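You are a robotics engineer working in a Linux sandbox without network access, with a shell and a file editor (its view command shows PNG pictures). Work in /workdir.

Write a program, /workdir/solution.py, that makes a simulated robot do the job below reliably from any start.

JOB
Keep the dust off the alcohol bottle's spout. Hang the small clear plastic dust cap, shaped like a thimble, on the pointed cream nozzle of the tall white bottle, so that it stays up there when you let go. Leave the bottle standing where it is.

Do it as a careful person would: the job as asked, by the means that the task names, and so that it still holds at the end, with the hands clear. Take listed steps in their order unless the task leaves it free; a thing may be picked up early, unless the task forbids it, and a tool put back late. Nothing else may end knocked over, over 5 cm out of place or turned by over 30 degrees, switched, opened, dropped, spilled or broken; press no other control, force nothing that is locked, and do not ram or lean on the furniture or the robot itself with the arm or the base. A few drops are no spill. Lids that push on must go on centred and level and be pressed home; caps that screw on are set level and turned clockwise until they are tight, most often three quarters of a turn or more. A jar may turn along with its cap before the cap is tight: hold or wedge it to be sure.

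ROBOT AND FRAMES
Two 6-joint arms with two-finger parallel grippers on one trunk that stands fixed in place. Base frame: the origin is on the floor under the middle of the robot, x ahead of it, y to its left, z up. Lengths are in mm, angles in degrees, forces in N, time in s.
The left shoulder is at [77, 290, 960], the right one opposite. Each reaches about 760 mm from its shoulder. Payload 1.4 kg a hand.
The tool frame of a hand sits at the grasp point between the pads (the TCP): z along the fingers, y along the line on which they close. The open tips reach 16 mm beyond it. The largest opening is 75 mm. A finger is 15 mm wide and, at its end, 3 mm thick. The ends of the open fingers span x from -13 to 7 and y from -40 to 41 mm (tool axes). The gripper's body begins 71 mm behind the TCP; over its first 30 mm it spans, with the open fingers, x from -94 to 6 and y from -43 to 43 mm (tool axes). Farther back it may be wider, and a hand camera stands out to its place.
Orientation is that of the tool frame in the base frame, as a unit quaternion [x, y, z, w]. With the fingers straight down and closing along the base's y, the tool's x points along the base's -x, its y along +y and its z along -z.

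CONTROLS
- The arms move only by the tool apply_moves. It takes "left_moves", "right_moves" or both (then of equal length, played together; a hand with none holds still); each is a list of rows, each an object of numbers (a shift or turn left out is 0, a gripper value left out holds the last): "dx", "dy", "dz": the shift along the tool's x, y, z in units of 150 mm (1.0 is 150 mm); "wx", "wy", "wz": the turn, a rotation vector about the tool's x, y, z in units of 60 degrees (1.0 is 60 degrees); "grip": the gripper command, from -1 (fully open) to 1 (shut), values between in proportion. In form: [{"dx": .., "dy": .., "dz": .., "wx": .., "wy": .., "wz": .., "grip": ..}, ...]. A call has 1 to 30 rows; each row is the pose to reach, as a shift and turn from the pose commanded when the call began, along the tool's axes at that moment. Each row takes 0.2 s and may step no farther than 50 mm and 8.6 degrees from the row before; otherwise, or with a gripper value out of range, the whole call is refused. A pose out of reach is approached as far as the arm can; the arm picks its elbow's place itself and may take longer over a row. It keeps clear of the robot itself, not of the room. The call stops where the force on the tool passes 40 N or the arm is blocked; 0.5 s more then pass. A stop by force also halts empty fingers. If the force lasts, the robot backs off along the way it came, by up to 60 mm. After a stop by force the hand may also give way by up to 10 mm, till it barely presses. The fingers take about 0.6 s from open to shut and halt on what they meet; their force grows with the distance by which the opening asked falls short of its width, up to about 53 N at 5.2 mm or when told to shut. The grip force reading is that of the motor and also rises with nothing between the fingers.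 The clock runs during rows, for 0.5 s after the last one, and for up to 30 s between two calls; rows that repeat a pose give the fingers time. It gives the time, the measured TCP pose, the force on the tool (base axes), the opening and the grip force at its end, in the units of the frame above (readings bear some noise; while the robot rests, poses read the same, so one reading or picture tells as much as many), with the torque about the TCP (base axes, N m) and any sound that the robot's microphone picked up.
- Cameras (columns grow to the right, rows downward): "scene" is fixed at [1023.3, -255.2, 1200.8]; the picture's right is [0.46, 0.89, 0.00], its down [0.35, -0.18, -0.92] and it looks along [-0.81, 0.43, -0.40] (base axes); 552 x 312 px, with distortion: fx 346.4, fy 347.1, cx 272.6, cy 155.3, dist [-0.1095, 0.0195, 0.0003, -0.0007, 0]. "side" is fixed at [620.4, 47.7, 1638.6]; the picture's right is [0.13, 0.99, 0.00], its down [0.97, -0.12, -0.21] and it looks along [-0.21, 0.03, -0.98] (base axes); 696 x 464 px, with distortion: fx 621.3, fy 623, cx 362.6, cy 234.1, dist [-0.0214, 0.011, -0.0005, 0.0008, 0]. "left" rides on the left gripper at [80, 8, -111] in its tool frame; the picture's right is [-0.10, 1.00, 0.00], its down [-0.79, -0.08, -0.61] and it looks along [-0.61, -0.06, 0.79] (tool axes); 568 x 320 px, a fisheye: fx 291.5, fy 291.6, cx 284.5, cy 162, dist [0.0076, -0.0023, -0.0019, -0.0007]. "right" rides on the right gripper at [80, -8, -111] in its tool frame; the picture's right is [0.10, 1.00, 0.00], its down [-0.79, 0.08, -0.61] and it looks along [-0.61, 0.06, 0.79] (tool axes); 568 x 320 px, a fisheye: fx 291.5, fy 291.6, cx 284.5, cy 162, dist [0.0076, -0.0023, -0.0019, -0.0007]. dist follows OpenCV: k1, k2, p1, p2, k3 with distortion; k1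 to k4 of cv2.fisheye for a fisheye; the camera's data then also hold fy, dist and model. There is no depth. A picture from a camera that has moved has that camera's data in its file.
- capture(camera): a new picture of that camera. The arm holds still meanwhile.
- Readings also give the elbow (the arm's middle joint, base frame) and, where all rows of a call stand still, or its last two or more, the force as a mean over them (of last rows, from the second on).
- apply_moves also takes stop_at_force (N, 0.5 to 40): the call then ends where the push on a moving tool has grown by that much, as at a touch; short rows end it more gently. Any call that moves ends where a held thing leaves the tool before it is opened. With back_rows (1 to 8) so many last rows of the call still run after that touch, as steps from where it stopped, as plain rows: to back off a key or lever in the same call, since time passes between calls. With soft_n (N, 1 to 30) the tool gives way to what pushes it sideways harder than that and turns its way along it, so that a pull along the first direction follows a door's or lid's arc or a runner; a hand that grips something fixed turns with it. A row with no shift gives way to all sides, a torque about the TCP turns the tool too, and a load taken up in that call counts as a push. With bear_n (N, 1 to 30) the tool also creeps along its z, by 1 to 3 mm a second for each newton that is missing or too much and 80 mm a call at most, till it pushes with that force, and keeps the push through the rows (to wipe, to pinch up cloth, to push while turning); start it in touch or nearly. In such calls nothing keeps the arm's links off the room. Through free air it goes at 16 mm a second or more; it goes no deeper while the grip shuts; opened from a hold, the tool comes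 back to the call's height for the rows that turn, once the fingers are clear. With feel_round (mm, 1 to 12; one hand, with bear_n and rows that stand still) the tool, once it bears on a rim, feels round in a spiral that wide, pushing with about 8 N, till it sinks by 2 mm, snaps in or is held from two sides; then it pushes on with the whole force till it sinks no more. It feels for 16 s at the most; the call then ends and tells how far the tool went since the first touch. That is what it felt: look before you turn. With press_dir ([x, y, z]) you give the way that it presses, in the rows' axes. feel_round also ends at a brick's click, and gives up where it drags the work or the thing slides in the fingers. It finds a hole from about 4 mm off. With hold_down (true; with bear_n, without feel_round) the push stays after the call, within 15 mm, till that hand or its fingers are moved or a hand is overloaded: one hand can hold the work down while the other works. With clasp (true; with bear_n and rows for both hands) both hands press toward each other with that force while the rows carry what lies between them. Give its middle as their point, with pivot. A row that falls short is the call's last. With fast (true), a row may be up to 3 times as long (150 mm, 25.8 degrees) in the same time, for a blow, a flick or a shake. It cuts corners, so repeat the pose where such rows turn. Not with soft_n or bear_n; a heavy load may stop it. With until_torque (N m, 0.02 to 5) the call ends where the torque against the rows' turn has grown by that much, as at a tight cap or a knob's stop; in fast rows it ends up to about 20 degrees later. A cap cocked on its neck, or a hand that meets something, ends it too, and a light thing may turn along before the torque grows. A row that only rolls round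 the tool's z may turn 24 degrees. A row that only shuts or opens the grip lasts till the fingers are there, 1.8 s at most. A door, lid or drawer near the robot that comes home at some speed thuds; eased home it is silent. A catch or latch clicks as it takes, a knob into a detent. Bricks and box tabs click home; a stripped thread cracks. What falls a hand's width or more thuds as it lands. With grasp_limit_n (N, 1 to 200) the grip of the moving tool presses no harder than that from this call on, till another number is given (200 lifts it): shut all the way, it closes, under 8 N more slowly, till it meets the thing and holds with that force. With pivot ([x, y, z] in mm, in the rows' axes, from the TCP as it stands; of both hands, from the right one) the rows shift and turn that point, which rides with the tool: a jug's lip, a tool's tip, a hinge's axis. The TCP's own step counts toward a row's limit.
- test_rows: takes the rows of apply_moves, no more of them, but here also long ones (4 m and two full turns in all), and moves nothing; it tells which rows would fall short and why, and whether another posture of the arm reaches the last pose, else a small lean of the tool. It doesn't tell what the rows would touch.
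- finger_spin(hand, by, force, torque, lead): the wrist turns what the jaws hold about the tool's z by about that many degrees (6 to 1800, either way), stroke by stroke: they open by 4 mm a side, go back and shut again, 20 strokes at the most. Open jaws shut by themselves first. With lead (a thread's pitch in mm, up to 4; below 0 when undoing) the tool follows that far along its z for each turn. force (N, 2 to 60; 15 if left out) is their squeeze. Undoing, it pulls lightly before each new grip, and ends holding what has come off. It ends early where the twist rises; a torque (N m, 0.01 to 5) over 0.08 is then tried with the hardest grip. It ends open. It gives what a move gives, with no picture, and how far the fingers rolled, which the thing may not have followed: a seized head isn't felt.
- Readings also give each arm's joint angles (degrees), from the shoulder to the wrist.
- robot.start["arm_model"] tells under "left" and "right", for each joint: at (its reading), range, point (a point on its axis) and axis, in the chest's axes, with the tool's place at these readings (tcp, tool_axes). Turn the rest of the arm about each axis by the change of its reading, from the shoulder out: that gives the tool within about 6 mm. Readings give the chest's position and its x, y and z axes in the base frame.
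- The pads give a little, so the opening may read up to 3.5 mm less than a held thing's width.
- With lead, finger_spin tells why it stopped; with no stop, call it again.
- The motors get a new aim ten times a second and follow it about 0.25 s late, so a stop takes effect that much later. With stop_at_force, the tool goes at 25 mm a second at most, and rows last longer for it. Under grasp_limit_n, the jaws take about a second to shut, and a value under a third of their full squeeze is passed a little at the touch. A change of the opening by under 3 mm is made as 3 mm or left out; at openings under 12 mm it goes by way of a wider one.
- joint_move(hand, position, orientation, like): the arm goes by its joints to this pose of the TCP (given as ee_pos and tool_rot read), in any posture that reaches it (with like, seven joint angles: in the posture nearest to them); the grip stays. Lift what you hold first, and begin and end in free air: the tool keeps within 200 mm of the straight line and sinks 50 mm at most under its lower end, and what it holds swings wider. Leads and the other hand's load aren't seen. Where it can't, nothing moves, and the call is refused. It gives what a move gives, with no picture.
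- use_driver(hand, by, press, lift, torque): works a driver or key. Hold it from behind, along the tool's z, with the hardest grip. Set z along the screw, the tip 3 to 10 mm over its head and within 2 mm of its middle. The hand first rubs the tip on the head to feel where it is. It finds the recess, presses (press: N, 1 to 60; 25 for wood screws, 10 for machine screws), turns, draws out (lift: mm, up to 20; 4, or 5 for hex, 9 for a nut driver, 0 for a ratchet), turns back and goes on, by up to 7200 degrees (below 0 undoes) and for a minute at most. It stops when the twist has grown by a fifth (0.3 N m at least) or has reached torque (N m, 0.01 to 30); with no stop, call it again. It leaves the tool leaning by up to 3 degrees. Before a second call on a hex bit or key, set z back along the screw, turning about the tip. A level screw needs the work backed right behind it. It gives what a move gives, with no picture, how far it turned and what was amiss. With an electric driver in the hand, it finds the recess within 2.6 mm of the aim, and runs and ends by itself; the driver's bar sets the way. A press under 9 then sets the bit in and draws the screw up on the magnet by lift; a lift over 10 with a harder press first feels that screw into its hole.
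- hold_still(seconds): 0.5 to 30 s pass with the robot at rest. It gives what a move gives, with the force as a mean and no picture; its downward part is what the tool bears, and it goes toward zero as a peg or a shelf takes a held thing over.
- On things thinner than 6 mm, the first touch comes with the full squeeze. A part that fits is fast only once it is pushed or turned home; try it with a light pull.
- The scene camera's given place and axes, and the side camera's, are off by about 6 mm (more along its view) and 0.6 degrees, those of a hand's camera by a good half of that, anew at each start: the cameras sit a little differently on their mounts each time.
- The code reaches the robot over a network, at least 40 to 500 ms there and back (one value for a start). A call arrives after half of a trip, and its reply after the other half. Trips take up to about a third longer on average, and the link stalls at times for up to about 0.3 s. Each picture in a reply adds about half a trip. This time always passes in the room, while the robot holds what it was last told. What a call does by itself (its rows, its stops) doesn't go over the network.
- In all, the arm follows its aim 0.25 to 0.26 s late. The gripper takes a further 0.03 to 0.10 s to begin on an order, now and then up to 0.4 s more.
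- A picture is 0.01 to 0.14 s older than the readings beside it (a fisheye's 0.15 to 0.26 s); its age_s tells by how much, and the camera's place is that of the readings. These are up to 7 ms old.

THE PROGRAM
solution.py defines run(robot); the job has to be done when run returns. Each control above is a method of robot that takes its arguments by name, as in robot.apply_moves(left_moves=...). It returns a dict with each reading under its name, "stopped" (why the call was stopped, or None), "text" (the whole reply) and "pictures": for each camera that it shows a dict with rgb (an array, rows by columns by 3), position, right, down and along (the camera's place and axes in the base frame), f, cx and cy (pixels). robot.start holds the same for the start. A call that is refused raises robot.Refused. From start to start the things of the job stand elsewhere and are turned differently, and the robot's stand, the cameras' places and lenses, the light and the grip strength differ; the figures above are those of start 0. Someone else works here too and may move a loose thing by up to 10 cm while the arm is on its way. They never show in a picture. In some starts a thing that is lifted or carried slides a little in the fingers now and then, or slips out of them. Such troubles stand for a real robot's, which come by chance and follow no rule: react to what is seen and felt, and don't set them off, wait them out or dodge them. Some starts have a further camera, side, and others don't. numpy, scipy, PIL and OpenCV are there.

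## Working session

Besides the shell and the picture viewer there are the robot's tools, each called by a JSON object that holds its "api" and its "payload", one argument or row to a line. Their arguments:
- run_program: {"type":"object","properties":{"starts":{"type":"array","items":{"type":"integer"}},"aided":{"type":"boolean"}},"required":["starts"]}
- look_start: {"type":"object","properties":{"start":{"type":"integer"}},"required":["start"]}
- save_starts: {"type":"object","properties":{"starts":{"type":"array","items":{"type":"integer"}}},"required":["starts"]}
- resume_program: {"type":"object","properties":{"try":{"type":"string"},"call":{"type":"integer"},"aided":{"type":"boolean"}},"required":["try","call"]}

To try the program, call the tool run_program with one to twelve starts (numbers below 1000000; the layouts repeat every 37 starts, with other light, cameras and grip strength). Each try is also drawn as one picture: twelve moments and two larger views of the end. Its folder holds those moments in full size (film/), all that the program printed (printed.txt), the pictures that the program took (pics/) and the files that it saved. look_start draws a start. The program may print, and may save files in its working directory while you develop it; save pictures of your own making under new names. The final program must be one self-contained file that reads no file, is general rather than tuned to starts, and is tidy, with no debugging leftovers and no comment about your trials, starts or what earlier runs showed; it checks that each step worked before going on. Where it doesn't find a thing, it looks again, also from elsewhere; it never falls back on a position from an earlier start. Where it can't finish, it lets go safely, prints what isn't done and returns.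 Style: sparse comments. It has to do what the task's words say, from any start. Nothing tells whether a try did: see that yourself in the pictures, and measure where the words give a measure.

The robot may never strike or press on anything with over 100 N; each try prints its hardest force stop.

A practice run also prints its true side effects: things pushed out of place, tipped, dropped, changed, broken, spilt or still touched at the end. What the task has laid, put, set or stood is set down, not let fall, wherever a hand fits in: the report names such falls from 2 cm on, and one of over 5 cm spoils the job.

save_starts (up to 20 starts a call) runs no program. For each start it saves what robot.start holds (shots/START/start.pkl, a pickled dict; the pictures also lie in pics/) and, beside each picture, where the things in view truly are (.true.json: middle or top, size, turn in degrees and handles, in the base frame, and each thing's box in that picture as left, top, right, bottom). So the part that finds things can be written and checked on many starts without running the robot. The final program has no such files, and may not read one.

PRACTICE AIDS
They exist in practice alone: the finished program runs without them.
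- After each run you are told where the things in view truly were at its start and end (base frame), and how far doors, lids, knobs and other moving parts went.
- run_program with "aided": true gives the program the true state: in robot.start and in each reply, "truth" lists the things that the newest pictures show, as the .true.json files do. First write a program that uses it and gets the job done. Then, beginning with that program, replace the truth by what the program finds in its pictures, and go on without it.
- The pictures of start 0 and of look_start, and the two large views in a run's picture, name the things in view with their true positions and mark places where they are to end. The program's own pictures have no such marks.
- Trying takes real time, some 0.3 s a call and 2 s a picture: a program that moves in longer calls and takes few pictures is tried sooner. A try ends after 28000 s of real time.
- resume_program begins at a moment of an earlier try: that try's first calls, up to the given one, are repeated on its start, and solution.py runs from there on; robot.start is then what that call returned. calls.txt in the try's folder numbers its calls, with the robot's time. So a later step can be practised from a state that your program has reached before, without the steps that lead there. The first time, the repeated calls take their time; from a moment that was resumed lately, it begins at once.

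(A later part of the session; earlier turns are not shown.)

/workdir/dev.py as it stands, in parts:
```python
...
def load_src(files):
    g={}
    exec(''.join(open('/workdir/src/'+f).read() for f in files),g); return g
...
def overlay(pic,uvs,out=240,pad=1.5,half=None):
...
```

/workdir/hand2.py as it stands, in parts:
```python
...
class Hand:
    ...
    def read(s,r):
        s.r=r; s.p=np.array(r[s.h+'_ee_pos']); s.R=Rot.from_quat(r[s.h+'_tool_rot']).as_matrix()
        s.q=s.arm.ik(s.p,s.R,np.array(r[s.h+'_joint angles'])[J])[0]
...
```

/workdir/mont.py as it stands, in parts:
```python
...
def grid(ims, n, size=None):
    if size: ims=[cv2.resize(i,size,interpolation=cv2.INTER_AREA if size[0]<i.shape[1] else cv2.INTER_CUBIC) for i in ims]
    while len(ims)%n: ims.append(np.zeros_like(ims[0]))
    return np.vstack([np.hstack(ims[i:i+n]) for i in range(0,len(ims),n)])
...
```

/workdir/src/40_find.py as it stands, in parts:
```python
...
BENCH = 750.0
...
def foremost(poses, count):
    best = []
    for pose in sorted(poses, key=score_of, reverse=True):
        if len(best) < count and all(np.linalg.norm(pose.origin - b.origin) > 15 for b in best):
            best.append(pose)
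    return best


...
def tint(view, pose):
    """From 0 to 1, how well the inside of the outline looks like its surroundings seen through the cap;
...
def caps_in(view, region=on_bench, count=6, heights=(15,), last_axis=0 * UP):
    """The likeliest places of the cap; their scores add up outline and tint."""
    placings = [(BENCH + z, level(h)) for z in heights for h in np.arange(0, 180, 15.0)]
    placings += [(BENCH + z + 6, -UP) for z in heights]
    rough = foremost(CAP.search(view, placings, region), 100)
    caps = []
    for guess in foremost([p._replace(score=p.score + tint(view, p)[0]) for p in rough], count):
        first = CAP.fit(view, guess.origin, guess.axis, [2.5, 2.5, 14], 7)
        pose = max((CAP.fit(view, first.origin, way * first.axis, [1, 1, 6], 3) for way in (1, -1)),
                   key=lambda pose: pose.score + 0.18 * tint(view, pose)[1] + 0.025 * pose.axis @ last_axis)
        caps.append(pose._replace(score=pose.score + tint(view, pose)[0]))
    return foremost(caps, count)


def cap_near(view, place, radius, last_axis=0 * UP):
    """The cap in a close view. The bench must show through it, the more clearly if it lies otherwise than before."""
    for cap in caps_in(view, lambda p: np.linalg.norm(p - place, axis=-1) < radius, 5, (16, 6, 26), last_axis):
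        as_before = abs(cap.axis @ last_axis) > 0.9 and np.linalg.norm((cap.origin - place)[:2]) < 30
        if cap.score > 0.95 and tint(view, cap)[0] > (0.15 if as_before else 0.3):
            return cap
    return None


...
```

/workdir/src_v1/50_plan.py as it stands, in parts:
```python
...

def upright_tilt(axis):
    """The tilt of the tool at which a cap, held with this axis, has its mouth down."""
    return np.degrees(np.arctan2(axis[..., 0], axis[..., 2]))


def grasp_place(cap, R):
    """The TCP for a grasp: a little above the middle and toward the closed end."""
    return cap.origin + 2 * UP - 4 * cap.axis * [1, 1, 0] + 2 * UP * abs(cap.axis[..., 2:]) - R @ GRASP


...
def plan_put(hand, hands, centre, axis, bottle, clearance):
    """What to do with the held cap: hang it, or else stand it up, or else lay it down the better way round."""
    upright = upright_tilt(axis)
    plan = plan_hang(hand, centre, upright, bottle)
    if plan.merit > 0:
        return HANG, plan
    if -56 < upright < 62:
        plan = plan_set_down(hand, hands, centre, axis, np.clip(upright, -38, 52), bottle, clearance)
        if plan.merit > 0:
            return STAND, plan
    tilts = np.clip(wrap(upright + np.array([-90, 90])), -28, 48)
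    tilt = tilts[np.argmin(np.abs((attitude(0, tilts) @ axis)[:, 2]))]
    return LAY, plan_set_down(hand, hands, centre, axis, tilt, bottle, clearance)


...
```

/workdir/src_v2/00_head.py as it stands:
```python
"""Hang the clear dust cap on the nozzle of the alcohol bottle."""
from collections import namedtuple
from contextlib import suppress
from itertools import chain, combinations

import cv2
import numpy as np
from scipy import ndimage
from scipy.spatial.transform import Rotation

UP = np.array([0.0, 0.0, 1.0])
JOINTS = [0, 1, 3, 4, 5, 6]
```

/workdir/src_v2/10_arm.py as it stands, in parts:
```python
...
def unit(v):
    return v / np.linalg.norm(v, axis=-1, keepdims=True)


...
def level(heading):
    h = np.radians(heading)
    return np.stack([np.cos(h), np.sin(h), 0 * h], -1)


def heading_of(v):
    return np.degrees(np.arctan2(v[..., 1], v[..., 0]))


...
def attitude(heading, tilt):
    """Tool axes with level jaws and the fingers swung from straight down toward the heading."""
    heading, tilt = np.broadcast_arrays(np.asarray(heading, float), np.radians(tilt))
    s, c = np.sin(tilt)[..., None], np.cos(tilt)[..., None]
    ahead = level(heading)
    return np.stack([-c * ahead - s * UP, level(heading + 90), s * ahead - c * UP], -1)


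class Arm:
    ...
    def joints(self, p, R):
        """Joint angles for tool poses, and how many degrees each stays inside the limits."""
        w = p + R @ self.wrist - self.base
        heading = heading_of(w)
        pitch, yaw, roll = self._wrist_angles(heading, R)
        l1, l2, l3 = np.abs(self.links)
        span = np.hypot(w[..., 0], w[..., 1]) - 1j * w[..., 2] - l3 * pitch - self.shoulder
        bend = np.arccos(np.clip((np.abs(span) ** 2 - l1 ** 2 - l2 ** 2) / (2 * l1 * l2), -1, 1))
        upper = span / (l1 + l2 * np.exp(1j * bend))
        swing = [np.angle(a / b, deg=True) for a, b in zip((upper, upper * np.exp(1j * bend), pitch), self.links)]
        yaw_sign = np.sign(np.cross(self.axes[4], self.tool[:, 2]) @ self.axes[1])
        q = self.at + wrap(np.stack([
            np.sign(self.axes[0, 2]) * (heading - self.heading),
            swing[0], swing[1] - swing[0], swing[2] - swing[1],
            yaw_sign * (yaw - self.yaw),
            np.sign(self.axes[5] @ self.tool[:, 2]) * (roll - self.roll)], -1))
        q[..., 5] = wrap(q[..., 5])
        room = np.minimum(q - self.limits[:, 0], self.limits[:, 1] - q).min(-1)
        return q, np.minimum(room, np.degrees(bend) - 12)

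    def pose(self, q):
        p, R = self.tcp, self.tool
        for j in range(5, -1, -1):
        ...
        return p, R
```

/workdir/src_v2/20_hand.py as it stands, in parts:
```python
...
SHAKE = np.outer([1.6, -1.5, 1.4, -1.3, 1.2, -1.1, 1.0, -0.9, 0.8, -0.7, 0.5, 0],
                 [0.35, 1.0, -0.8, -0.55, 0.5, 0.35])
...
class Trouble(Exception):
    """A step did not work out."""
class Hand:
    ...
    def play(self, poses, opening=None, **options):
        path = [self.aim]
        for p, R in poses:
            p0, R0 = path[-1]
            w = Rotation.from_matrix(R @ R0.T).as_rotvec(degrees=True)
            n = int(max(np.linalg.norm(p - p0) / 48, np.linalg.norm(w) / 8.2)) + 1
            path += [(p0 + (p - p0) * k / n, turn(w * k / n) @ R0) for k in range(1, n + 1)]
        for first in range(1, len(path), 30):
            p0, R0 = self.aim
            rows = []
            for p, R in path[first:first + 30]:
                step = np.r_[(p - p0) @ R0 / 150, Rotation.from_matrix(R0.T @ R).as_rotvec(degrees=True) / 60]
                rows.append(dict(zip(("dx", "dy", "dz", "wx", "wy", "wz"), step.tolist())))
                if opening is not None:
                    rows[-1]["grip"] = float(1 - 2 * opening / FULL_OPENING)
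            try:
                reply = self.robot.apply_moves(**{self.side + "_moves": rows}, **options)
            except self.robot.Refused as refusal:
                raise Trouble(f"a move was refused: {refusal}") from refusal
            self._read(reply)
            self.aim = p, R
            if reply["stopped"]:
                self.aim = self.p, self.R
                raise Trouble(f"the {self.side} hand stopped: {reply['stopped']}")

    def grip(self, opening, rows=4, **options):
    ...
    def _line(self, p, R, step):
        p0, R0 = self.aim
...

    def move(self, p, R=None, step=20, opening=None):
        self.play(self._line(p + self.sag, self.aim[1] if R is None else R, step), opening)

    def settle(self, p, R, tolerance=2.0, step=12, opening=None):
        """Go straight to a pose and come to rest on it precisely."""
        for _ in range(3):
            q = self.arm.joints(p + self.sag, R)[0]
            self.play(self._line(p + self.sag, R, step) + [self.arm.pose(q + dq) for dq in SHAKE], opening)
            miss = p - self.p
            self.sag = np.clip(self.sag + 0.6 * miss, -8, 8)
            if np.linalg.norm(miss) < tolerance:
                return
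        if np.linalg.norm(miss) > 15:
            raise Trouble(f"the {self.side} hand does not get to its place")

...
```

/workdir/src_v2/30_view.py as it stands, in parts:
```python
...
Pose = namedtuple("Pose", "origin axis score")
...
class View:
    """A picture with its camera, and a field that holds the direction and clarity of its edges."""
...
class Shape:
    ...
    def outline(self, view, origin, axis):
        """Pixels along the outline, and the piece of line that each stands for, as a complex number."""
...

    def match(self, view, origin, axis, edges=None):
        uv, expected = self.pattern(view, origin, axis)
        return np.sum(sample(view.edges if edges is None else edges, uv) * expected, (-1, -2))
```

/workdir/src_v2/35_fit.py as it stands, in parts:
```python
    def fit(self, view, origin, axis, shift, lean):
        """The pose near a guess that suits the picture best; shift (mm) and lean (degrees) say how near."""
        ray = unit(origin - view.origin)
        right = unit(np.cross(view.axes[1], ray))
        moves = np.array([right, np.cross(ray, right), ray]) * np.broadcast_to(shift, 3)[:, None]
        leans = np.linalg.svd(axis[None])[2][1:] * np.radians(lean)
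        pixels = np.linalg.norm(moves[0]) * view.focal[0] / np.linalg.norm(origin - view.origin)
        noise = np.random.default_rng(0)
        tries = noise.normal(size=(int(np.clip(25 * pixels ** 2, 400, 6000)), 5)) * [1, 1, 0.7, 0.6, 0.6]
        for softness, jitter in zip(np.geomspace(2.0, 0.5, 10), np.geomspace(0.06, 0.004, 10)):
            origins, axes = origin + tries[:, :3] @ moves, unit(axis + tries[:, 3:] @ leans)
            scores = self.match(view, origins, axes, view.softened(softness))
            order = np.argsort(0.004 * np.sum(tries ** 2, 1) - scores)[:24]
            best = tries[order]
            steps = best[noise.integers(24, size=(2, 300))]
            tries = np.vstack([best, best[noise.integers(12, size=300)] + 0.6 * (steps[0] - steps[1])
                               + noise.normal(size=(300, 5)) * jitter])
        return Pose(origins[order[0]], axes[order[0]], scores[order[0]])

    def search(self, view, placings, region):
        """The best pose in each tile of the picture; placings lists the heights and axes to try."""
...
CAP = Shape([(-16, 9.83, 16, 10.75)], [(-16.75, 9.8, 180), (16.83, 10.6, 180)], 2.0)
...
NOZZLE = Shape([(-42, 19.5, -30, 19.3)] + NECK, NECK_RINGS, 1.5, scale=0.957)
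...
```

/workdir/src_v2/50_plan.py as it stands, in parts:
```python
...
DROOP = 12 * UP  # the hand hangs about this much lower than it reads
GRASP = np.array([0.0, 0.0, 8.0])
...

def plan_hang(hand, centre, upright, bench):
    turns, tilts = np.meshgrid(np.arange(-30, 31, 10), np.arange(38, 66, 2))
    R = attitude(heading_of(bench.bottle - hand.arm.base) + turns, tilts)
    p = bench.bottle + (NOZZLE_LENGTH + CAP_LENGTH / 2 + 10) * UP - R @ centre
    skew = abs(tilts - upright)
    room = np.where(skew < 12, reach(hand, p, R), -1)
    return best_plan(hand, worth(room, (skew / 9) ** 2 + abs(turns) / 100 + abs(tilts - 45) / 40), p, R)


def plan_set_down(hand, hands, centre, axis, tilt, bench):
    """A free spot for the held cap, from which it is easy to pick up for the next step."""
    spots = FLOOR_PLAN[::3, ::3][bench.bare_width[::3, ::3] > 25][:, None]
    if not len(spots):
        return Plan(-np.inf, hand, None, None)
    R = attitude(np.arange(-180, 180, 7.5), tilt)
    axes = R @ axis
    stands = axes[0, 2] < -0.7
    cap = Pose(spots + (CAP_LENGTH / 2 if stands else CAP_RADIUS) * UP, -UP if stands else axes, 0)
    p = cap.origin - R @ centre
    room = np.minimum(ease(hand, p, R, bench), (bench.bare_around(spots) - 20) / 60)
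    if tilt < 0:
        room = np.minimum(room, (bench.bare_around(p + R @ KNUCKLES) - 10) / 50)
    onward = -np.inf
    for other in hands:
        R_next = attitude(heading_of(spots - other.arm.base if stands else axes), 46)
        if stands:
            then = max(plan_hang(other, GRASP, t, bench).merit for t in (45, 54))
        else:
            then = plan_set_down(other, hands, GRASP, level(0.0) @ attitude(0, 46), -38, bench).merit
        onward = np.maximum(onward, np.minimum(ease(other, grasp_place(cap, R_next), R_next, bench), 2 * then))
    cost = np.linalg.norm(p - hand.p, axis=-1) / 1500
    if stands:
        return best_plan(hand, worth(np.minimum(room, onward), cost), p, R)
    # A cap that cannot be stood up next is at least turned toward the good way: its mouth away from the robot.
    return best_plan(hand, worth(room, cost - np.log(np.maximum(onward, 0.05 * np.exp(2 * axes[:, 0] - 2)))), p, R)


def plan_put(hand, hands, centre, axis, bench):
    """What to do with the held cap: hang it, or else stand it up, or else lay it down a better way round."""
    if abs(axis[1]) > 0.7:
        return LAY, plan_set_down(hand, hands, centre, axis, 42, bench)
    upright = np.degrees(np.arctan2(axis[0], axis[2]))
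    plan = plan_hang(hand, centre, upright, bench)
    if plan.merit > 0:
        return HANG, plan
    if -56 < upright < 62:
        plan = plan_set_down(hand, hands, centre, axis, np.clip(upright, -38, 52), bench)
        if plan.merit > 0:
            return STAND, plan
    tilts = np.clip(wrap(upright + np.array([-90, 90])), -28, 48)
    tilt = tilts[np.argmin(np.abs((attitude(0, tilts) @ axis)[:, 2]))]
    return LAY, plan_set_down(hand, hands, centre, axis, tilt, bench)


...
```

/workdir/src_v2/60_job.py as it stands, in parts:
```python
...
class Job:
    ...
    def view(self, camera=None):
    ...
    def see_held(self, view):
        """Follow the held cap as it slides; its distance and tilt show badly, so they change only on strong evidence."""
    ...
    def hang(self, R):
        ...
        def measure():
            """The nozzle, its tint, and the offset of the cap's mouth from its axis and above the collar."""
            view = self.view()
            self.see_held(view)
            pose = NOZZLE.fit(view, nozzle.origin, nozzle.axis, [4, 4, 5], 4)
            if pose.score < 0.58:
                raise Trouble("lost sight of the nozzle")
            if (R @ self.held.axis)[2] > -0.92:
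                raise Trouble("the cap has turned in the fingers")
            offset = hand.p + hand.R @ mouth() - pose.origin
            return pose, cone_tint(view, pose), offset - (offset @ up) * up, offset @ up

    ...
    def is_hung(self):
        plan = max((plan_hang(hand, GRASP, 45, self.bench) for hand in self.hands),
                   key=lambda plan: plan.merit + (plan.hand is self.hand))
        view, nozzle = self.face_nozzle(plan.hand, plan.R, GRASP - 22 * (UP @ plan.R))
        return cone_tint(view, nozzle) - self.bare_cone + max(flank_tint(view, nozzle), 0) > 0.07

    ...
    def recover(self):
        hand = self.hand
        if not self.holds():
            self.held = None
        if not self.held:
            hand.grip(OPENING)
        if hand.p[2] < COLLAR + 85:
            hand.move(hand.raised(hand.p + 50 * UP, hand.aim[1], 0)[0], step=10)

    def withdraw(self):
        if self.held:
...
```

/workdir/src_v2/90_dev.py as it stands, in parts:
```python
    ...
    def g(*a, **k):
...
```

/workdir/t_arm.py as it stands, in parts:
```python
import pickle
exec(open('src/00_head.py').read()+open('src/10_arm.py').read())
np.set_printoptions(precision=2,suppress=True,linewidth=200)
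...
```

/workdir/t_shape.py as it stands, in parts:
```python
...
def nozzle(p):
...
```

```bash
cd /workdir && export OMP_NUM_THREADS=1 && cp src_v2/40_find.py src/40_find.py && cat > t_zoom.py <<'EOF'
from dev import *
globals().update(load_src(['00_head.py','10_arm.py','30_view.py','35_fit.py','40_find.py']))
from mont import grid
np.set_printoptions(precision=2,suppress=True,linewidth=200)
ims=[]
for r,ix in (('027_start600011',(8,11,13,41)),('027_start345679',(9,)),('027_start123457',(7,)),('027_start401111',(9,)),('027_start287651',(9,))):
    L=pickle.load(open(f'runs/{r}/log.pkl','rb'))
    for i in ix:
        while not any(n=='caps_in' for n,_ in L[i]['fits']) or L[i]['cam']=='scene': i-=1
        e=L[i]; v=View(e['pic']); g=Pose(*[fs for n,fs in e['fits'] if n=='caps_in'][0][0])
        p=CAP.fit(v,g.origin,g.axis,[5,5,5],4); uv=CAP.outline(v,p.origin,p.axis)[0]
        ims.append(overlay(e['pic'],[uv[::6]],320,1.7)); print(r,i,round(p.score,2),tint(v,p),v.white*128)
cv2.imwrite('view/a.png',grid(ims,4))
EOF
python t_zoom.py
```

```text
027_start600011 8 0.97 (np.float64(0.6665903149441584), np.float64(0.3348130882880901)) [204.24 203.11 204.72]
027_start600011 11 0.93 (np.float64(0.028434674730432485), np.float64(0.0017413606168735366)) [254.86 254.86 254.85]
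027_start600011 13 0.9 (np.float64(0.196943656245501), np.float64(0.026192145375637386)) [254.58 254.58 254.44]
027_start600011 41 0.95 (np.float64(0.17471302876709646), np.float64(0.10699407645588116)) [254.67 254.67 254.56]
027_start345679 9 0.86 (np.float64(0.5154954413346894), np.float64(0.07782122304209298)) [211.32 201.58 189.01]
027_start123457 7 0.81 (np.float64(0.47267345198096233), np.float64(0.04727937443178176)) [230.2  221.48 211.38]
027_start401111 7 0.93 (np.float64(0.45031594928834545), np.float64(0.12720708787465895)) [225.5  219.77 218.75]
027_start287651 7 0.96 (np.float64(0.46957429014415614), np.float64(0.20586175496188416)) [186.12 181.23 180.19]
```

View /workdir/view/a.png

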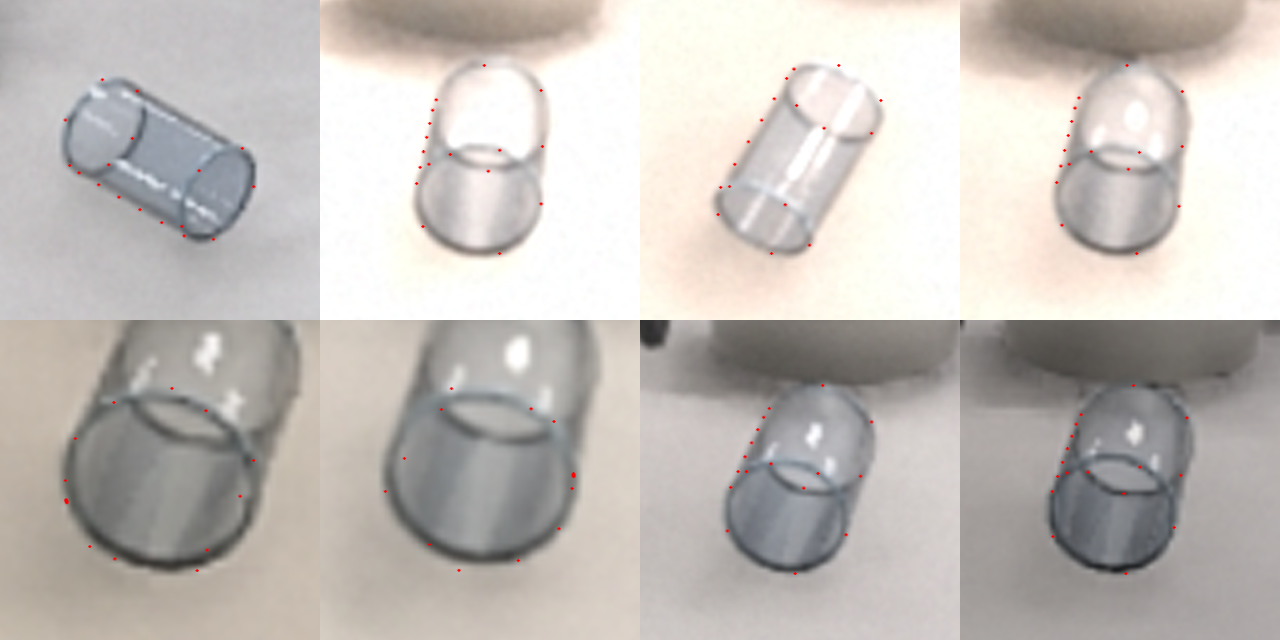

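```bash
cd /workdir && export OMP_NUM_THREADS=1 && cat > t_endon.py <<'EOF'
import glob,re,numpy as np
n=0; Z=[]
for f in sorted(glob.glob('runs/*/trace.txt')):
    if int(f[5:8])<16: continue
    for l in open(f):
        m=re.search(r'(cap_near|track) = Pose\(\[(.*?)\] \[(.*?)\] ([\d.]+)',l)
        if m:
            a=eval(m[3]); n+=1
            if abs(a[2])<0.7: Z.append((m[1],a[2]))
            if 0.2<abs(a[2])<0.96: print(f[5:-10],l.strip()[:100])
for k in('cap_near','track'): print(k,np.percentile([z for m,z in Z if m==k],[0,2,10,50,90,98,100]))
EOF
python t_endon.py
```

```text
016_start403 142    cap_near = Pose([548.8 -74.7 774.6] [0.02, 0.31, 0.95] 1.06)
027_start123457 21    cap_near = Pose([533.9 -52.6 772.5] [0.94, 0.11, -0.33] 1.36)
027_start345679 40    cap_near = Pose([535.5 -53.6 773.2] [0.93, 0.17, -0.32] 1.44)
027_start345679 47    cap_near = Pose([534.6 -54.4 773.9] [0.93, 0.22, -0.31] 1.50)
027_start345679 57    track = Pose([541.6 -60.3 782. ] [0.91, 0.16, -0.39] 0.75) 0.008385982136010446
027_start345679 61    track = Pose([543.8 -60.7 778.9] [0.92, 0.16, -0.35] 0.71) 0.0669254657412476
027_start345679 65    track = Pose([545.4 -59.6 778. ] [0.92, 0.17, -0.36] 0.71) 0.08569254625350911
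cap_near [-0.33  -0.074 -0.02   0.04   0.09   0.122  0.14 ]
track [-0.39 -0.2  -0.02  0.05  0.1   0.13  0.14]
```

```bash
cd /workdir && export OMP_NUM_THREADS=1 && grep -l "!!" runs/*/trace.txt | tr '\n' ' '; echo; grep -h "!!" runs/0[12]*/trace.txt | sed 's/[0-9.]\+/N/g' | sed 's/^ *N *//' | sort | uniq -c | sort -rn | head -20
python - <<'EOF'
def sub(f,a,b):
    s=open(f).read(); assert s.count(a)==1,(f,a,s.count(a)); open(f,'w').write(s.replace(a,b))
sub('src/10_arm.py','''        """Joint angles for tool poses, and how many degrees each stays inside the limits."""''',
'''        """Joint angles for tool poses, and the room left: degrees to a joint's limit, 3 mm steps to full stretch."""''')
sub('src/10_arm.py','''np.minimum(room, np.degrees(bend) - 12)''','''np.minimum(room, (l1 + l2 - 2 - np.abs(span)) / 3)''')
sub('src/20_hand.py','''            if reply["stopped"]:
                self.aim = self.p, self.R
                raise Trouble(f"the {self.side} hand stopped: {reply['stopped']}")
''','''            if reply["stopped"] or "out of reach" in reply["text"]:
                self.aim = self.p, self.R
                raise Trouble(f"the {self.side} hand stopped: {reply['stopped'] or 'out of reach'}")
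''')
sub('src/20_hand.py','''    def move(self, p''','''    def _shake(self, p, R):
        q = self.arm.joints(p, R)[0]
        return [self.arm.pose(q + dq) for dq in SHAKE]

    def reset_aim(self):
        """After an interrupted move the commanded pose is unknown; it is where the arm comes to rest."""
        self.play(self._shake(*self.aim))
        self.aim, self.sag = (self.p, self.R), np.zeros(3)

    def move(self, p''')
sub('src/20_hand.py','''            q = self.arm.joints(p + self.sag, R)[0]
            self.play(self._line(p + self.sag, R, step) + [self.arm.pose(q + dq) for dq in SHAKE], opening)
''','''            self.play(self._line(p + self.sag, R, 12) + self._shake(p + self.sag, R))
''')
sub('src/20_hand.py','def settle(self, p, R, tolerance=2.0, step=12, opening=None):','def settle(self, p, R):')
sub('src/20_hand.py','np.linalg.norm(miss) < tolerance','np.linalg.norm(miss) < 2')
sub('src/20_hand.py','''    def move(self, p, R=None, step=20, opening=None):
        self.play(self._line(p + self.sag, self.aim[1] if R is None else R, step), opening)''','''    def move(self, p, step=20):
        self.play(self._line(p + self.sag, self.aim[1], step))''')
sub('src/35_fit.py','''        """The pose near a guess that suits the picture best; shift (mm) and lean (degrees) say how near."""''',
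'''        """The pose that suits the picture best, near a guess: within about shift (mm: right, down, away)
        and lean (degrees: up, sideways)."""''')
sub('src/35_fit.py','''np.linalg.svd(axis[None])[2][1:] * np.radians(lean)''','''np.linalg.svd([axis, 1e-3 * UP])[2][1:] * np.radians(np.broadcast_to(lean, 2))[:, None]''')
sub('src/30_view.py','''    def match(self, view''','''    def share_shown(self, view, pose):
        uv, piece = self.outline(view, pose.origin, pose.axis)
        return np.average(np.all((uv >= 0) & (uv < view.size), -1), weights=np.abs(piece))

    def match(self, view''')
sub('src/40_find.py','[2.5, 2.5, 14], 7)','[2.5, 2.5, 14], [3.5, 7])')
sub('src/40_find.py','''    for cap in caps_in(view, lambda p''','''    glare = 0.14 * (view.white.min() > 1.95)  # overexposure washes the tint out
    for cap in caps_in(view, lambda p''')
sub('src/40_find.py','''if cap.score > 0.95 and tint(view, cap)[0] > (0.15''','''if cap.score + glare > 0.95 and tint(view, cap)[0] + glare > (0.15''')
sub('src/50_plan.py','''def plan_hang(hand, centre, upright, bench):
    turns, tilts = np.meshgrid(np.arange(-30, 31, 10), np.arange(38, 66, 2))
    R = attitude(heading_of(bench.bottle - hand.arm.base) + turns, tilts)
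    p = bench.bottle + (''','''def upright_tilt(axis):
    """The tilt of the hand at which a cap, held with this axis, has its mouth straight down."""
    return np.degrees(np.arctan2(axis[0], axis[2]))


def plan_hang(hand, centre, upright, bottle):
    turns, tilts = np.meshgrid(np.arange(-30, 31, 10), np.arange(38, 66, 2))
    R = attitude(heading_of(bottle - hand.arm.base) + turns, tilts)
    p = bottle + (''')
sub('src/50_plan.py','plan_hang(other, GRASP, t, bench)','plan_hang(other, GRASP, t, bench.bottle)')
sub('src/50_plan.py','''    upright = np.degrees(np.arctan2(axis[0], axis[2]))
    plan = plan_hang(hand, centre, upright, bench)''','''    upright = upright_tilt(axis)
    plan = plan_hang(hand, centre, upright, bench.bottle)''')
sub('src/60_job.py','plan_hang(hand, GRASP, 45, self.bench)','plan_hang(hand, GRASP, 45, self.bench.bottle)')
sub('src/60_job.py','if pose.score < 0.58:','if pose.score < 0.58 * max(NOZZLE.share_shown(view, pose), 0.5):')
sub('src/60_job.py','''        self.see_held(view)
        up = unit(UP + nozzle.axis)
''','''        self.see_held(view)
        merit, _, _, R = plan_hang(hand, self.held.origin, upright_tilt(self.held.axis), nozzle.origin - DROOP)
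        if merit < 0:
            self.misses += 3
            raise Trouble("the nozzle is out of reach with this grasp")
        up = unit(UP + nozzle.axis)
''')
sub('src/60_job.py','''0)[0], step=10)
''','''0)[0], step=10)
        hand.reset_aim()
''')
EOF
cat > t_endon2.py <<'EOF'
from dev import *
globals().update(load_src(['00_head.py','10_arm.py','30_view.py','35_fit.py','40_find.py']))
np.set_printoptions(precision=2,suppress=True,linewidth=200)
for r,ix,pl in (('027_start600011',(8,11,13,21,26,31,36,41),[581,-122,761]),('027_start345679',(6,9,12),[525,-69,761]),('027_start123457',(4,7,10),[541,-57,761])):
    L=pickle.load(open(f'runs/{r}/log.pkl','rb'))
    for i in ix:
        print(r,i,cap_near(View(L[i]['pic']),np.array(pl,float),120,level(0.)))
EOF
python t_endon2.py; python t_near2.py; python t_plan.py start scene side;  python t_plan.py start scene
```

```text
runs/019_start420/trace.txt runs/019_start422/trace.txt runs/019_start424/trace.txt runs/023_start320451/trace.txt runs/023_start45452/trace.txt runs/027_start123457/trace.txt runs/027_start345679/trace.txt 
      9 !! right hand out of reach, approached as far as the arm can: row N (row N: joint N, N at its end (N is at the shoulder); short by N mm and N degrees)
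      5 !! right hand out of reach, approached as far as the arm can: row N (row N: the arm is stretched; short by N mm and N degrees)
      4 !! right hand out of reach, approached as far as the arm can: row N (row N: joint N at its end (N is at the shoulder); short by N mm and N degrees)
      2 !! heard: thud, thud, thud
      1 !! stopped in row N (right hand): the force on the tool passed its limit at N N (the readings are from after the stop); the commanded pose is now the measured one
      1 !! heard: thud, thud
      1 !! heard: thud
027_start600011 8 Pose(origin=array([ 581.86, -123.81,  776.74]), axis=array([ 1.  , -0.02,  0.08]), score=np.float64(1.6407225191819712))
027_start600011 11 Pose(origin=array([ 582.05, -118.78,  750.63]), axis=array([ 1.  , -0.02, -0.01]), score=np.float64(0.9670193473406921))
027_start600011 13 Pose(origin=array([ 575.37, -121.32,  761.61]), axis=array([ 1.  , -0.02, -0.01]), score=np.float64(1.1054348635943572))
027_start600011 21 Pose(origin=array([ 581.98, -117.97,  750.09]), axis=array([ 1.  , -0.01, -0.01]), score=np.float64(0.9847295486055533))
027_start600011 26 Pose(origin=array([ 584.44, -118.5 ,  749.  ]), axis=array([ 1.  , -0.02, -0.01]), score=np.float64(0.958072959670619))
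027_start600011 31 Pose(origin=array([ 582.14, -118.83,  750.01]), axis=array([ 1.  , -0.02, -0.04]), score=np.float64(0.9573605001914675))
027_start600011 36 Pose(origin=array([ 581.06, -118.1 ,  749.9 ]), axis=array([ 1.  , -0.02, -0.05]), score=np.float64(0.9343483779034983))
027_start600011 41 Pose(origin=array([ 580.09, -118.09,  751.26]), axis=array([ 1.  , -0.02, -0.02]), score=np.float64(1.1255562231783145))
027_start345679 6 Pose(origin=array([528.01, -71.9 , 765.75]), axis=array([1.  , 0.04, 0.02]), score=np.float64(1.579265608905271))
027_start345679 9 Pose(origin=array([538.65, -55.05, 772.91]), axis=array([ 0.93,  0.17, -0.32]), score=np.float64(1.4464442433807396))
027_start345679 12 Pose(origin=array([530.79, -60.92, 783.74]), axis=array([ 0.99, -0.01,  0.11]), score=np.float64(1.4419793847195765))
027_start123457 4 Pose(origin=array([542.46, -57.14, 777.74]), axis=array([ 0.99, -0.  ,  0.12]), score=np.float64(1.4984445553449703))
027_start123457 7 Pose(origin=array([531.08, -55.83, 779.04]), axis=array([ 0.99, -0.02,  0.11]), score=np.float64(1.3313971163204865))
027_start123457 10 Pose(origin=array([532.89, -58.47, 779.46]), axis=array([ 1.  , -0.01,  0.09]), score=np.float64(1.381694976240433))
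16 Pose(origin=array([544.93, -82.4 , 778.26]), axis=array([0.26, 0.96, 0.1 ]), score=np.float64(1.30939519825375))
22 Pose(origin=array([545.83, -84.69, 777.8 ]), axis=array([0.27, 0.96, 0.1 ]), score=np.float64(1.2984294235461966))
28 Pose(origin=array([545.91, -85.15, 778.08]), axis=array([0.26, 0.96, 0.11]), score=np.float64(1.285046267508257))
31 Pose(origin=array([538.75, -77.41, 780.68]), axis=array([0.24, 0.97, 0.11]), score=np.float64(1.638007776715145))
77 ok
1 FALSE runs/011_start10/log.pkl 16 1.59 0.62
48 none
1 BAD runs/012_start110/log.pkl 11 [-1.99 -3.76 15.76] [0.21 0.98 0.01]
1 BAD runs/012_start110/log.pkl 13 [ 3.99 -2.96  2.37] [0.17 0.98 0.08]
1 MISS runs/015_start300/log.pkl 16
1 BAD runs/015_start303/log.pkl 19 [ 5.21 -2.99  5.36] [ 0.17 -0.98 -0.09]
1 BAD runs/015_start304/log.pkl 15 [ 35.16 -21.67 -16.82] [0.29 0.95 0.08]
1 BAD runs/015_start304/log.pkl 20 [ 3.23 -2.55 -5.83] [-0.39 -0.92 -0.07]
2.176379922664527
{'SH': 37}
{'SH': 37}
```

```bash
cd /workdir && export OMP_NUM_THREADS=1 && cat > t_endon3.py <<'EOF'
from dev import *
globals().update(load_src(['00_head.py','10_arm.py','30_view.py','35_fit.py','40_find.py']))
from mont import grid
np.set_printoptions(precision=2,suppress=True,linewidth=200)
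L=pickle.load(open(f'runs/027_start345679/log.pkl','rb')); ims=[]
for i in (9,12):
    e=L[i]; view=View(e['pic']); place=np.array([525,-69,761.]); heights=(16,6,26)
    placings = [(BENCH + z, level(h)) for z in heights for h in np.arange(0, 180, 15.0)]
    placings += [(BENCH + z + 6, -UP) for z in heights]
    raw=CAP.search(view, placings, lambda p: np.linalg.norm(p - place, axis=-1) < 120)
    rough = foremost(raw, 100)
    for g in sorted(raw,key=score_of)[::-1][:5]: print('  raw',g)
    for g in foremost([p._replace(score=p.score + tint(view, p)[0]) for p in rough], 3):
        f=CAP.fit(view, g.origin, g.axis, [2.5, 2.5, 14], [3.5,7]); print(g,'\n   ->',f,tint(view,f))
        for q in (g,f): ims.append(overlay(e['pic'],[CAP.outline(view,q.origin,q.axis)[0]],260,half=40))
    t=CAP.fit(view,np.array([530.8,-60.9,783.7]),unit(np.array([1,0,0.1])),[3,3,6],3); print('true',t,tint(view,t))
cv2.imwrite('view/a.png',grid(ims,6))
EOF
python t_endon3.py
```

```text
  raw Pose(origin=array([546.51, -57.1 , 776.  ]), axis=array([1., 0., 0.]), score=np.float64(0.4374555925865601))
  raw Pose(origin=array([539.12, -57.02, 776.  ]), axis=array([1., 0., 0.]), score=np.float64(0.40862374709332216))
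  raw Pose(origin=array([513.78, -56.75, 776.  ]), axis=array([1., 0., 0.]), score=np.float64(0.34198320320996867))
  raw Pose(origin=array([577.59, -45.87, 776.  ]), axis=array([-0.26,  0.97,  0.  ]), score=np.float64(0.3167549204349049))
  raw Pose(origin=array([636.14, -80.51, 756.  ]), axis=array([0., 1., 0.]), score=np.float64(0.2972322237108052))
Pose(origin=array([546.51, -57.1 , 776.  ]), axis=array([1., 0., 0.]), score=np.float64(0.9036581473345504)) 
   -> Pose(origin=array([532.34, -58.89, 782.04]), axis=array([ 1.  , -0.  ,  0.07]), score=np.float64(0.9105862208383326)) (np.float64(0.4242270621360104), np.float64(0.0785962607297915))
Pose(origin=array([513.78, -56.75, 776.  ]), axis=array([1., 0., 0.]), score=np.float64(0.6057457384800908)) 
   -> Pose(origin=array([519.96, -57.57, 777.08]), axis=array([ 0.97,  0.1 , -0.2 ]), score=np.float64(0.6520169391354815)) (np.float64(0.34317618332770494), np.float64(-0.7359089117712035))
Pose(origin=array([532.19, -52.98, 766.  ]), axis=array([1., 0., 0.]), score=np.float64(0.5368544617770696)) 
   -> Pose(origin=array([541.07, -54.58, 772.61]), axis=array([ 0.95,  0.15, -0.28]), score=np.float64(0.7626381017402526)) (np.float64(0.5256083584433014), np.float64(0.04127033551120731))
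true Pose(origin=array([529.26, -59.42, 784.03]), axis=array([ 0.99, -0.01,  0.12]), score=np.float64(0.9327204361108001)) (np.float64(0.44294066203160026), np.float64(0.08264314528301027))
  raw Pose(origin=array([548.01, -57.12, 776.  ]), axis=array([1., 0., 0.]), score=np.float64(0.5308176915901321))
  raw Pose(origin=array([618.98, -47.44, 766.  ]), axis=array([1., 0., 0.]), score=np.float64(0.3920477451829425))
  raw Pose(origin=array([619.71, -48.86, 766.  ]), axis=array([1., 0., 0.]), score=np.float64(0.3877460730557902))
  raw Pose(origin=array([563.47, -43.86, 756.  ]), axis=array([1., 0., 0.]), score=np.float64(0.37923012567896475))
  raw Pose(origin=array([514.82, -58.33, 776.  ]), axis=array([1., 0., 0.]), score=np.float64(0.34909913199914056))
Pose(origin=array([548.01, -57.12, 776.  ]), axis=array([1., 0., 0.]), score=np.float64(1.041799272859627)) 
   -> Pose(origin=array([531.27, -60.84, 783.5 ]), axis=array([ 0.99, -0.02,  0.11]), score=np.float64(0.9169273540517073)) (np.float64(0.5059839382284094), np.float64(0.09272117594016355))
Pose(origin=array([514.82, -58.33, 776.  ]), axis=array([1., 0., 0.]), score=np.float64(0.6088486361511287)) 
   -> Pose(origin=array([516.4 , -58.97, 778.36]), axis=array([ 0.98,  0.12, -0.19]), score=np.float64(0.6204595102898597)) (np.float64(0.3631001608127156), np.float64(-0.6063288654595884))
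Pose(origin=array([618.98, -47.44, 766.  ]), axis=array([1., 0., 0.]), score=np.float64(0.5937559382913193)) 
   -> Pose(origin=array([612.03, -48.25, 767.6 ]), axis=array([ 0.99,  0.14, -0.04]), score=np.float64(0.5235695822918628)) (np.float64(0.15098947201201265), np.float64(0.05202816716756367))
true Pose(origin=array([530.22, -61.08, 783.97]), axis=array([ 0.99, -0.01,  0.11]), score=np.float64(0.9216739842986914)) (np.float64(0.5230394655482768), np.float64(0.09605341846054773))
```

View /workdir/view/a.png

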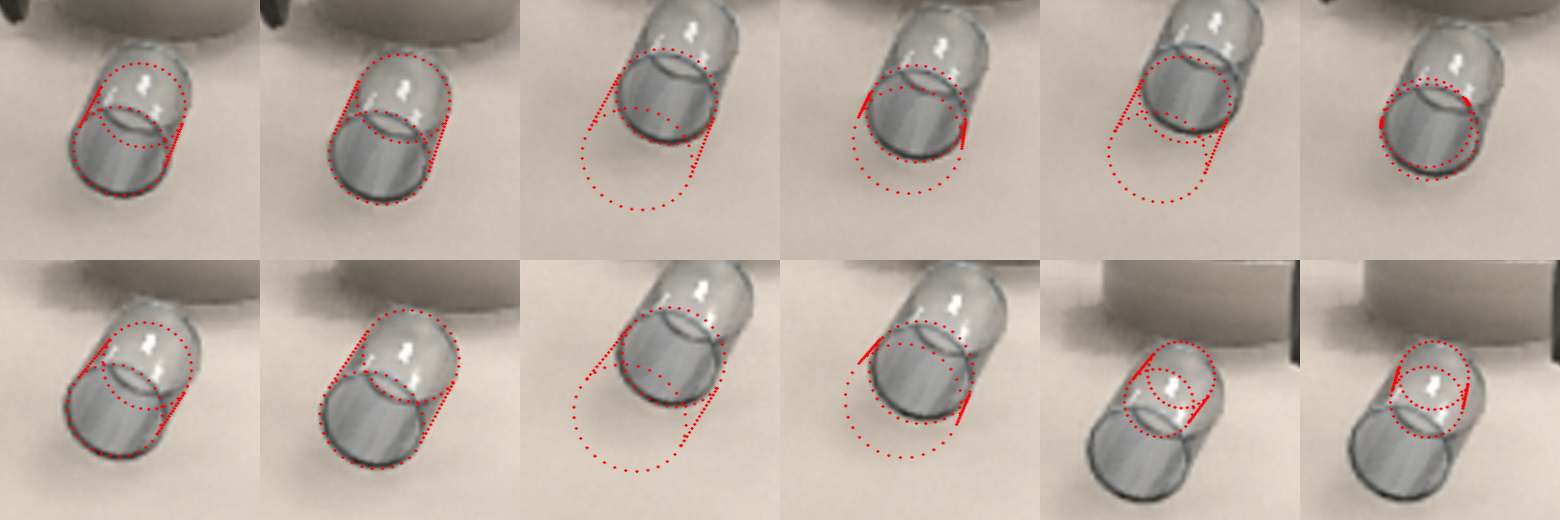

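```bash
cd /workdir && export OMP_NUM_THREADS=1 && cat > sub.py <<'EOF'
def sub(f,a,b):
    s=open('/workdir/src/'+f).read(); assert s.count(a)==1,(f,a,s.count(a)); open('/workdir/src/'+f,'w').write(s.replace(a,b))
EOF
python - <<'EOF'
from sub import sub
sub('40_find.py','''        caps.append(pose._replace(score=pose.score + tint(view, pose)[0]))
''','''        slant = min(abs(pose.axis[2]), np.linalg.norm(pose.axis[:2]))
        caps.append(pose._replace(score=pose.score + tint(view, pose)[0] - 3 * max(slant - 0.17, 0)))
''')
sub('40_find.py','''their scores add up outline and tint."""''','''outline and tint count for a pose, a slant against the bench counts against it."""''')
sub('40_find.py','(16, 6, 26)','(16, 6, 26, 36)')
EOF
python t_endon2.py | tail -6; python t_near2.py; python t_plan.py moved scene side | tail -12;  python t_plan.py far scene side | tail -12
```

```text
027_start345679 6 Pose(origin=array([528.01, -71.9 , 765.75]), axis=array([1.  , 0.04, 0.02]), score=np.float64(1.579265608905271))
027_start345679 9 Pose(origin=array([530.52, -59.21, 783.61]), axis=array([ 0.99, -0.01,  0.12]), score=np.float64(1.367793484483122))
027_start345679 12 Pose(origin=array([530.79, -60.92, 783.74]), axis=array([ 0.99, -0.01,  0.11]), score=np.float64(1.4419793847195765))
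027_start123457 4 Pose(origin=array([542.46, -57.14, 777.74]), axis=array([ 0.99, -0.  ,  0.12]), score=np.float64(1.4984445553449703))
027_start123457 7 Pose(origin=array([530.27, -55.85, 779.5 ]), axis=array([ 0.99, -0.01,  0.13]), score=np.float64(1.3521859678056338))
027_start123457 10 Pose(origin=array([532.76, -58.51, 779.51]), axis=array([ 1.  , -0.01,  0.09]), score=np.float64(1.3838702271994718))
16 Pose(origin=array([544.93, -82.4 , 778.26]), axis=array([0.26, 0.96, 0.1 ]), score=np.float64(1.30939519825375))
22 Pose(origin=array([545.83, -84.69, 777.8 ]), axis=array([0.27, 0.96, 0.1 ]), score=np.float64(1.2984294235461966))
28 Pose(origin=array([545.91, -85.15, 778.08]), axis=array([0.26, 0.96, 0.11]), score=np.float64(1.285046267508257))
31 Pose(origin=array([538.75, -77.41, 780.68]), axis=array([0.24, 0.97, 0.11]), score=np.float64(1.638007776715145))
77 ok
1 FALSE runs/011_start10/log.pkl 16 1.59 0.62
48 none
1 BAD runs/012_start110/log.pkl 11 [-1.9  -3.96 15.81] [0.21 0.98 0.02]
1 BAD runs/012_start110/log.pkl 13 [ 3.99 -2.96  2.37] [0.17 0.98 0.08]
1 MISS runs/015_start300/log.pkl 16
1 BAD runs/015_start303/log.pkl 19 [ 5.21 -2.99  5.36] [ 0.17 -0.98 -0.09]
1 BAD runs/015_start304/log.pkl 15 [ 35.16 -21.67 -16.82] [0.29 0.95 0.08]
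1 BAD runs/015_start304/log.pkl 20 [ 3.23 -2.55 -5.83] [-0.39 -0.92 -0.07]
3.03239462592385
1 cap [628.  11.] -165 bot [579.  52.] | r -10.03 (15, 46) FAIL
1 cap [642. -16.] -127 bot [579.  52.] | r 0.03 (53, 46) >0 0.01 (90, 46) [540. -85.] | r 0.70 (0, 46) >0 0.78 (45, 42) [ 540. -100.] | r 2.87 (-45, 4
4 cap [593.  21.] 21 bot [523.  31.] | l -10.02 (-69, 38) FAIL
21 cap [599.  57.] 81 bot [601. 130.] | l -10.01 (-9, 46) FAIL
32 cap [620.  70.] 59 bot [579.  92.] | l -10.10 (-31, 38) FAIL
36 cap [ 595. -112.] -139 bot [673.  52.] | r 0.05 (41, 46) >0 0.00 (82, 46) [570. -55.] | r 0.61 (-7, 46) >0 0.61 (45, 42) [ 600. -160.] | r 2.59 (-4
{'SH': 48, 'LSH': 57, 'X': 4, 'LLSH': 2}
Still running in the background as job /tmp/bash_jobs.1000/2b7481a5de88 (pid 7487).
```

```bash
cd /workdir && tail -13 /tmp/bash_jobs.1000/2b7481a5de88/stdout; cat build.sh src/97_scene.py; ./build.sh src/90_dev.py src/97_scene.py
```

```text
21 cap [599.  57.] 81 bot [601. 130.] | l -10.01 (-9, 46) FAIL
32 cap [620.  70.] 59 bot [579.  92.] | l -10.10 (-31, 38) FAIL
36 cap [ 595. -112.] -139 bot [673.  52.] | r 0.05 (41, 46) >0 0.00 (82, 46) [570. -55.] | r 0.61 (-7, 46) >0 0.61 (45, 42) [ 600. -160.] | r 2.59 (-4
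{'SH': 48, 'LSH': 57, 'X': 4, 'LLSH': 2}
0 cap [686. 176.] -165 bot [538. 156.] | l -10.04 (15, 42) FAIL
1 cap [713.  55.] -127 bot [579.  52.] | l -10.66 (-37, 46) FAIL
5 cap [661. 155.] 131 bot [526.  53.] | l -10.24 (41, 46) FAIL
5 cap [732. 126.] -40 bot [526.  53.] | l -10.68 (-40, 46) FAIL
9 cap [ 692. -167.] 124 bot [563.  81.] | r -10.26 (34, 38) FAIL
12 cap [638.  84.] 23 bot [619. 141.] | l -10.02 (23, 46) FAIL
12 cap [ 681. -116.] -31 bot [619. 141.] | r -10.50 (59, 46) FAIL
17 cap [719.  66.] 101 bot [516.  77.] | l -11.04 (11, 46) FAIL
{'SH': 34, 'LSH': 58, 'X': 19}
#!/bin/sh
cd /workdir && cat src/[0-6]*.py $* > solution.py && python -c "import ast;ast.parse(open('solution.py').read())" && wc -l solution.py


# ---- experiment: no side camera
_init = Job.__init__
def init(s, robot):
    _init(s, robot); s.cameras = ['scene']
Job.__init__ = init
1153 solution.py
```

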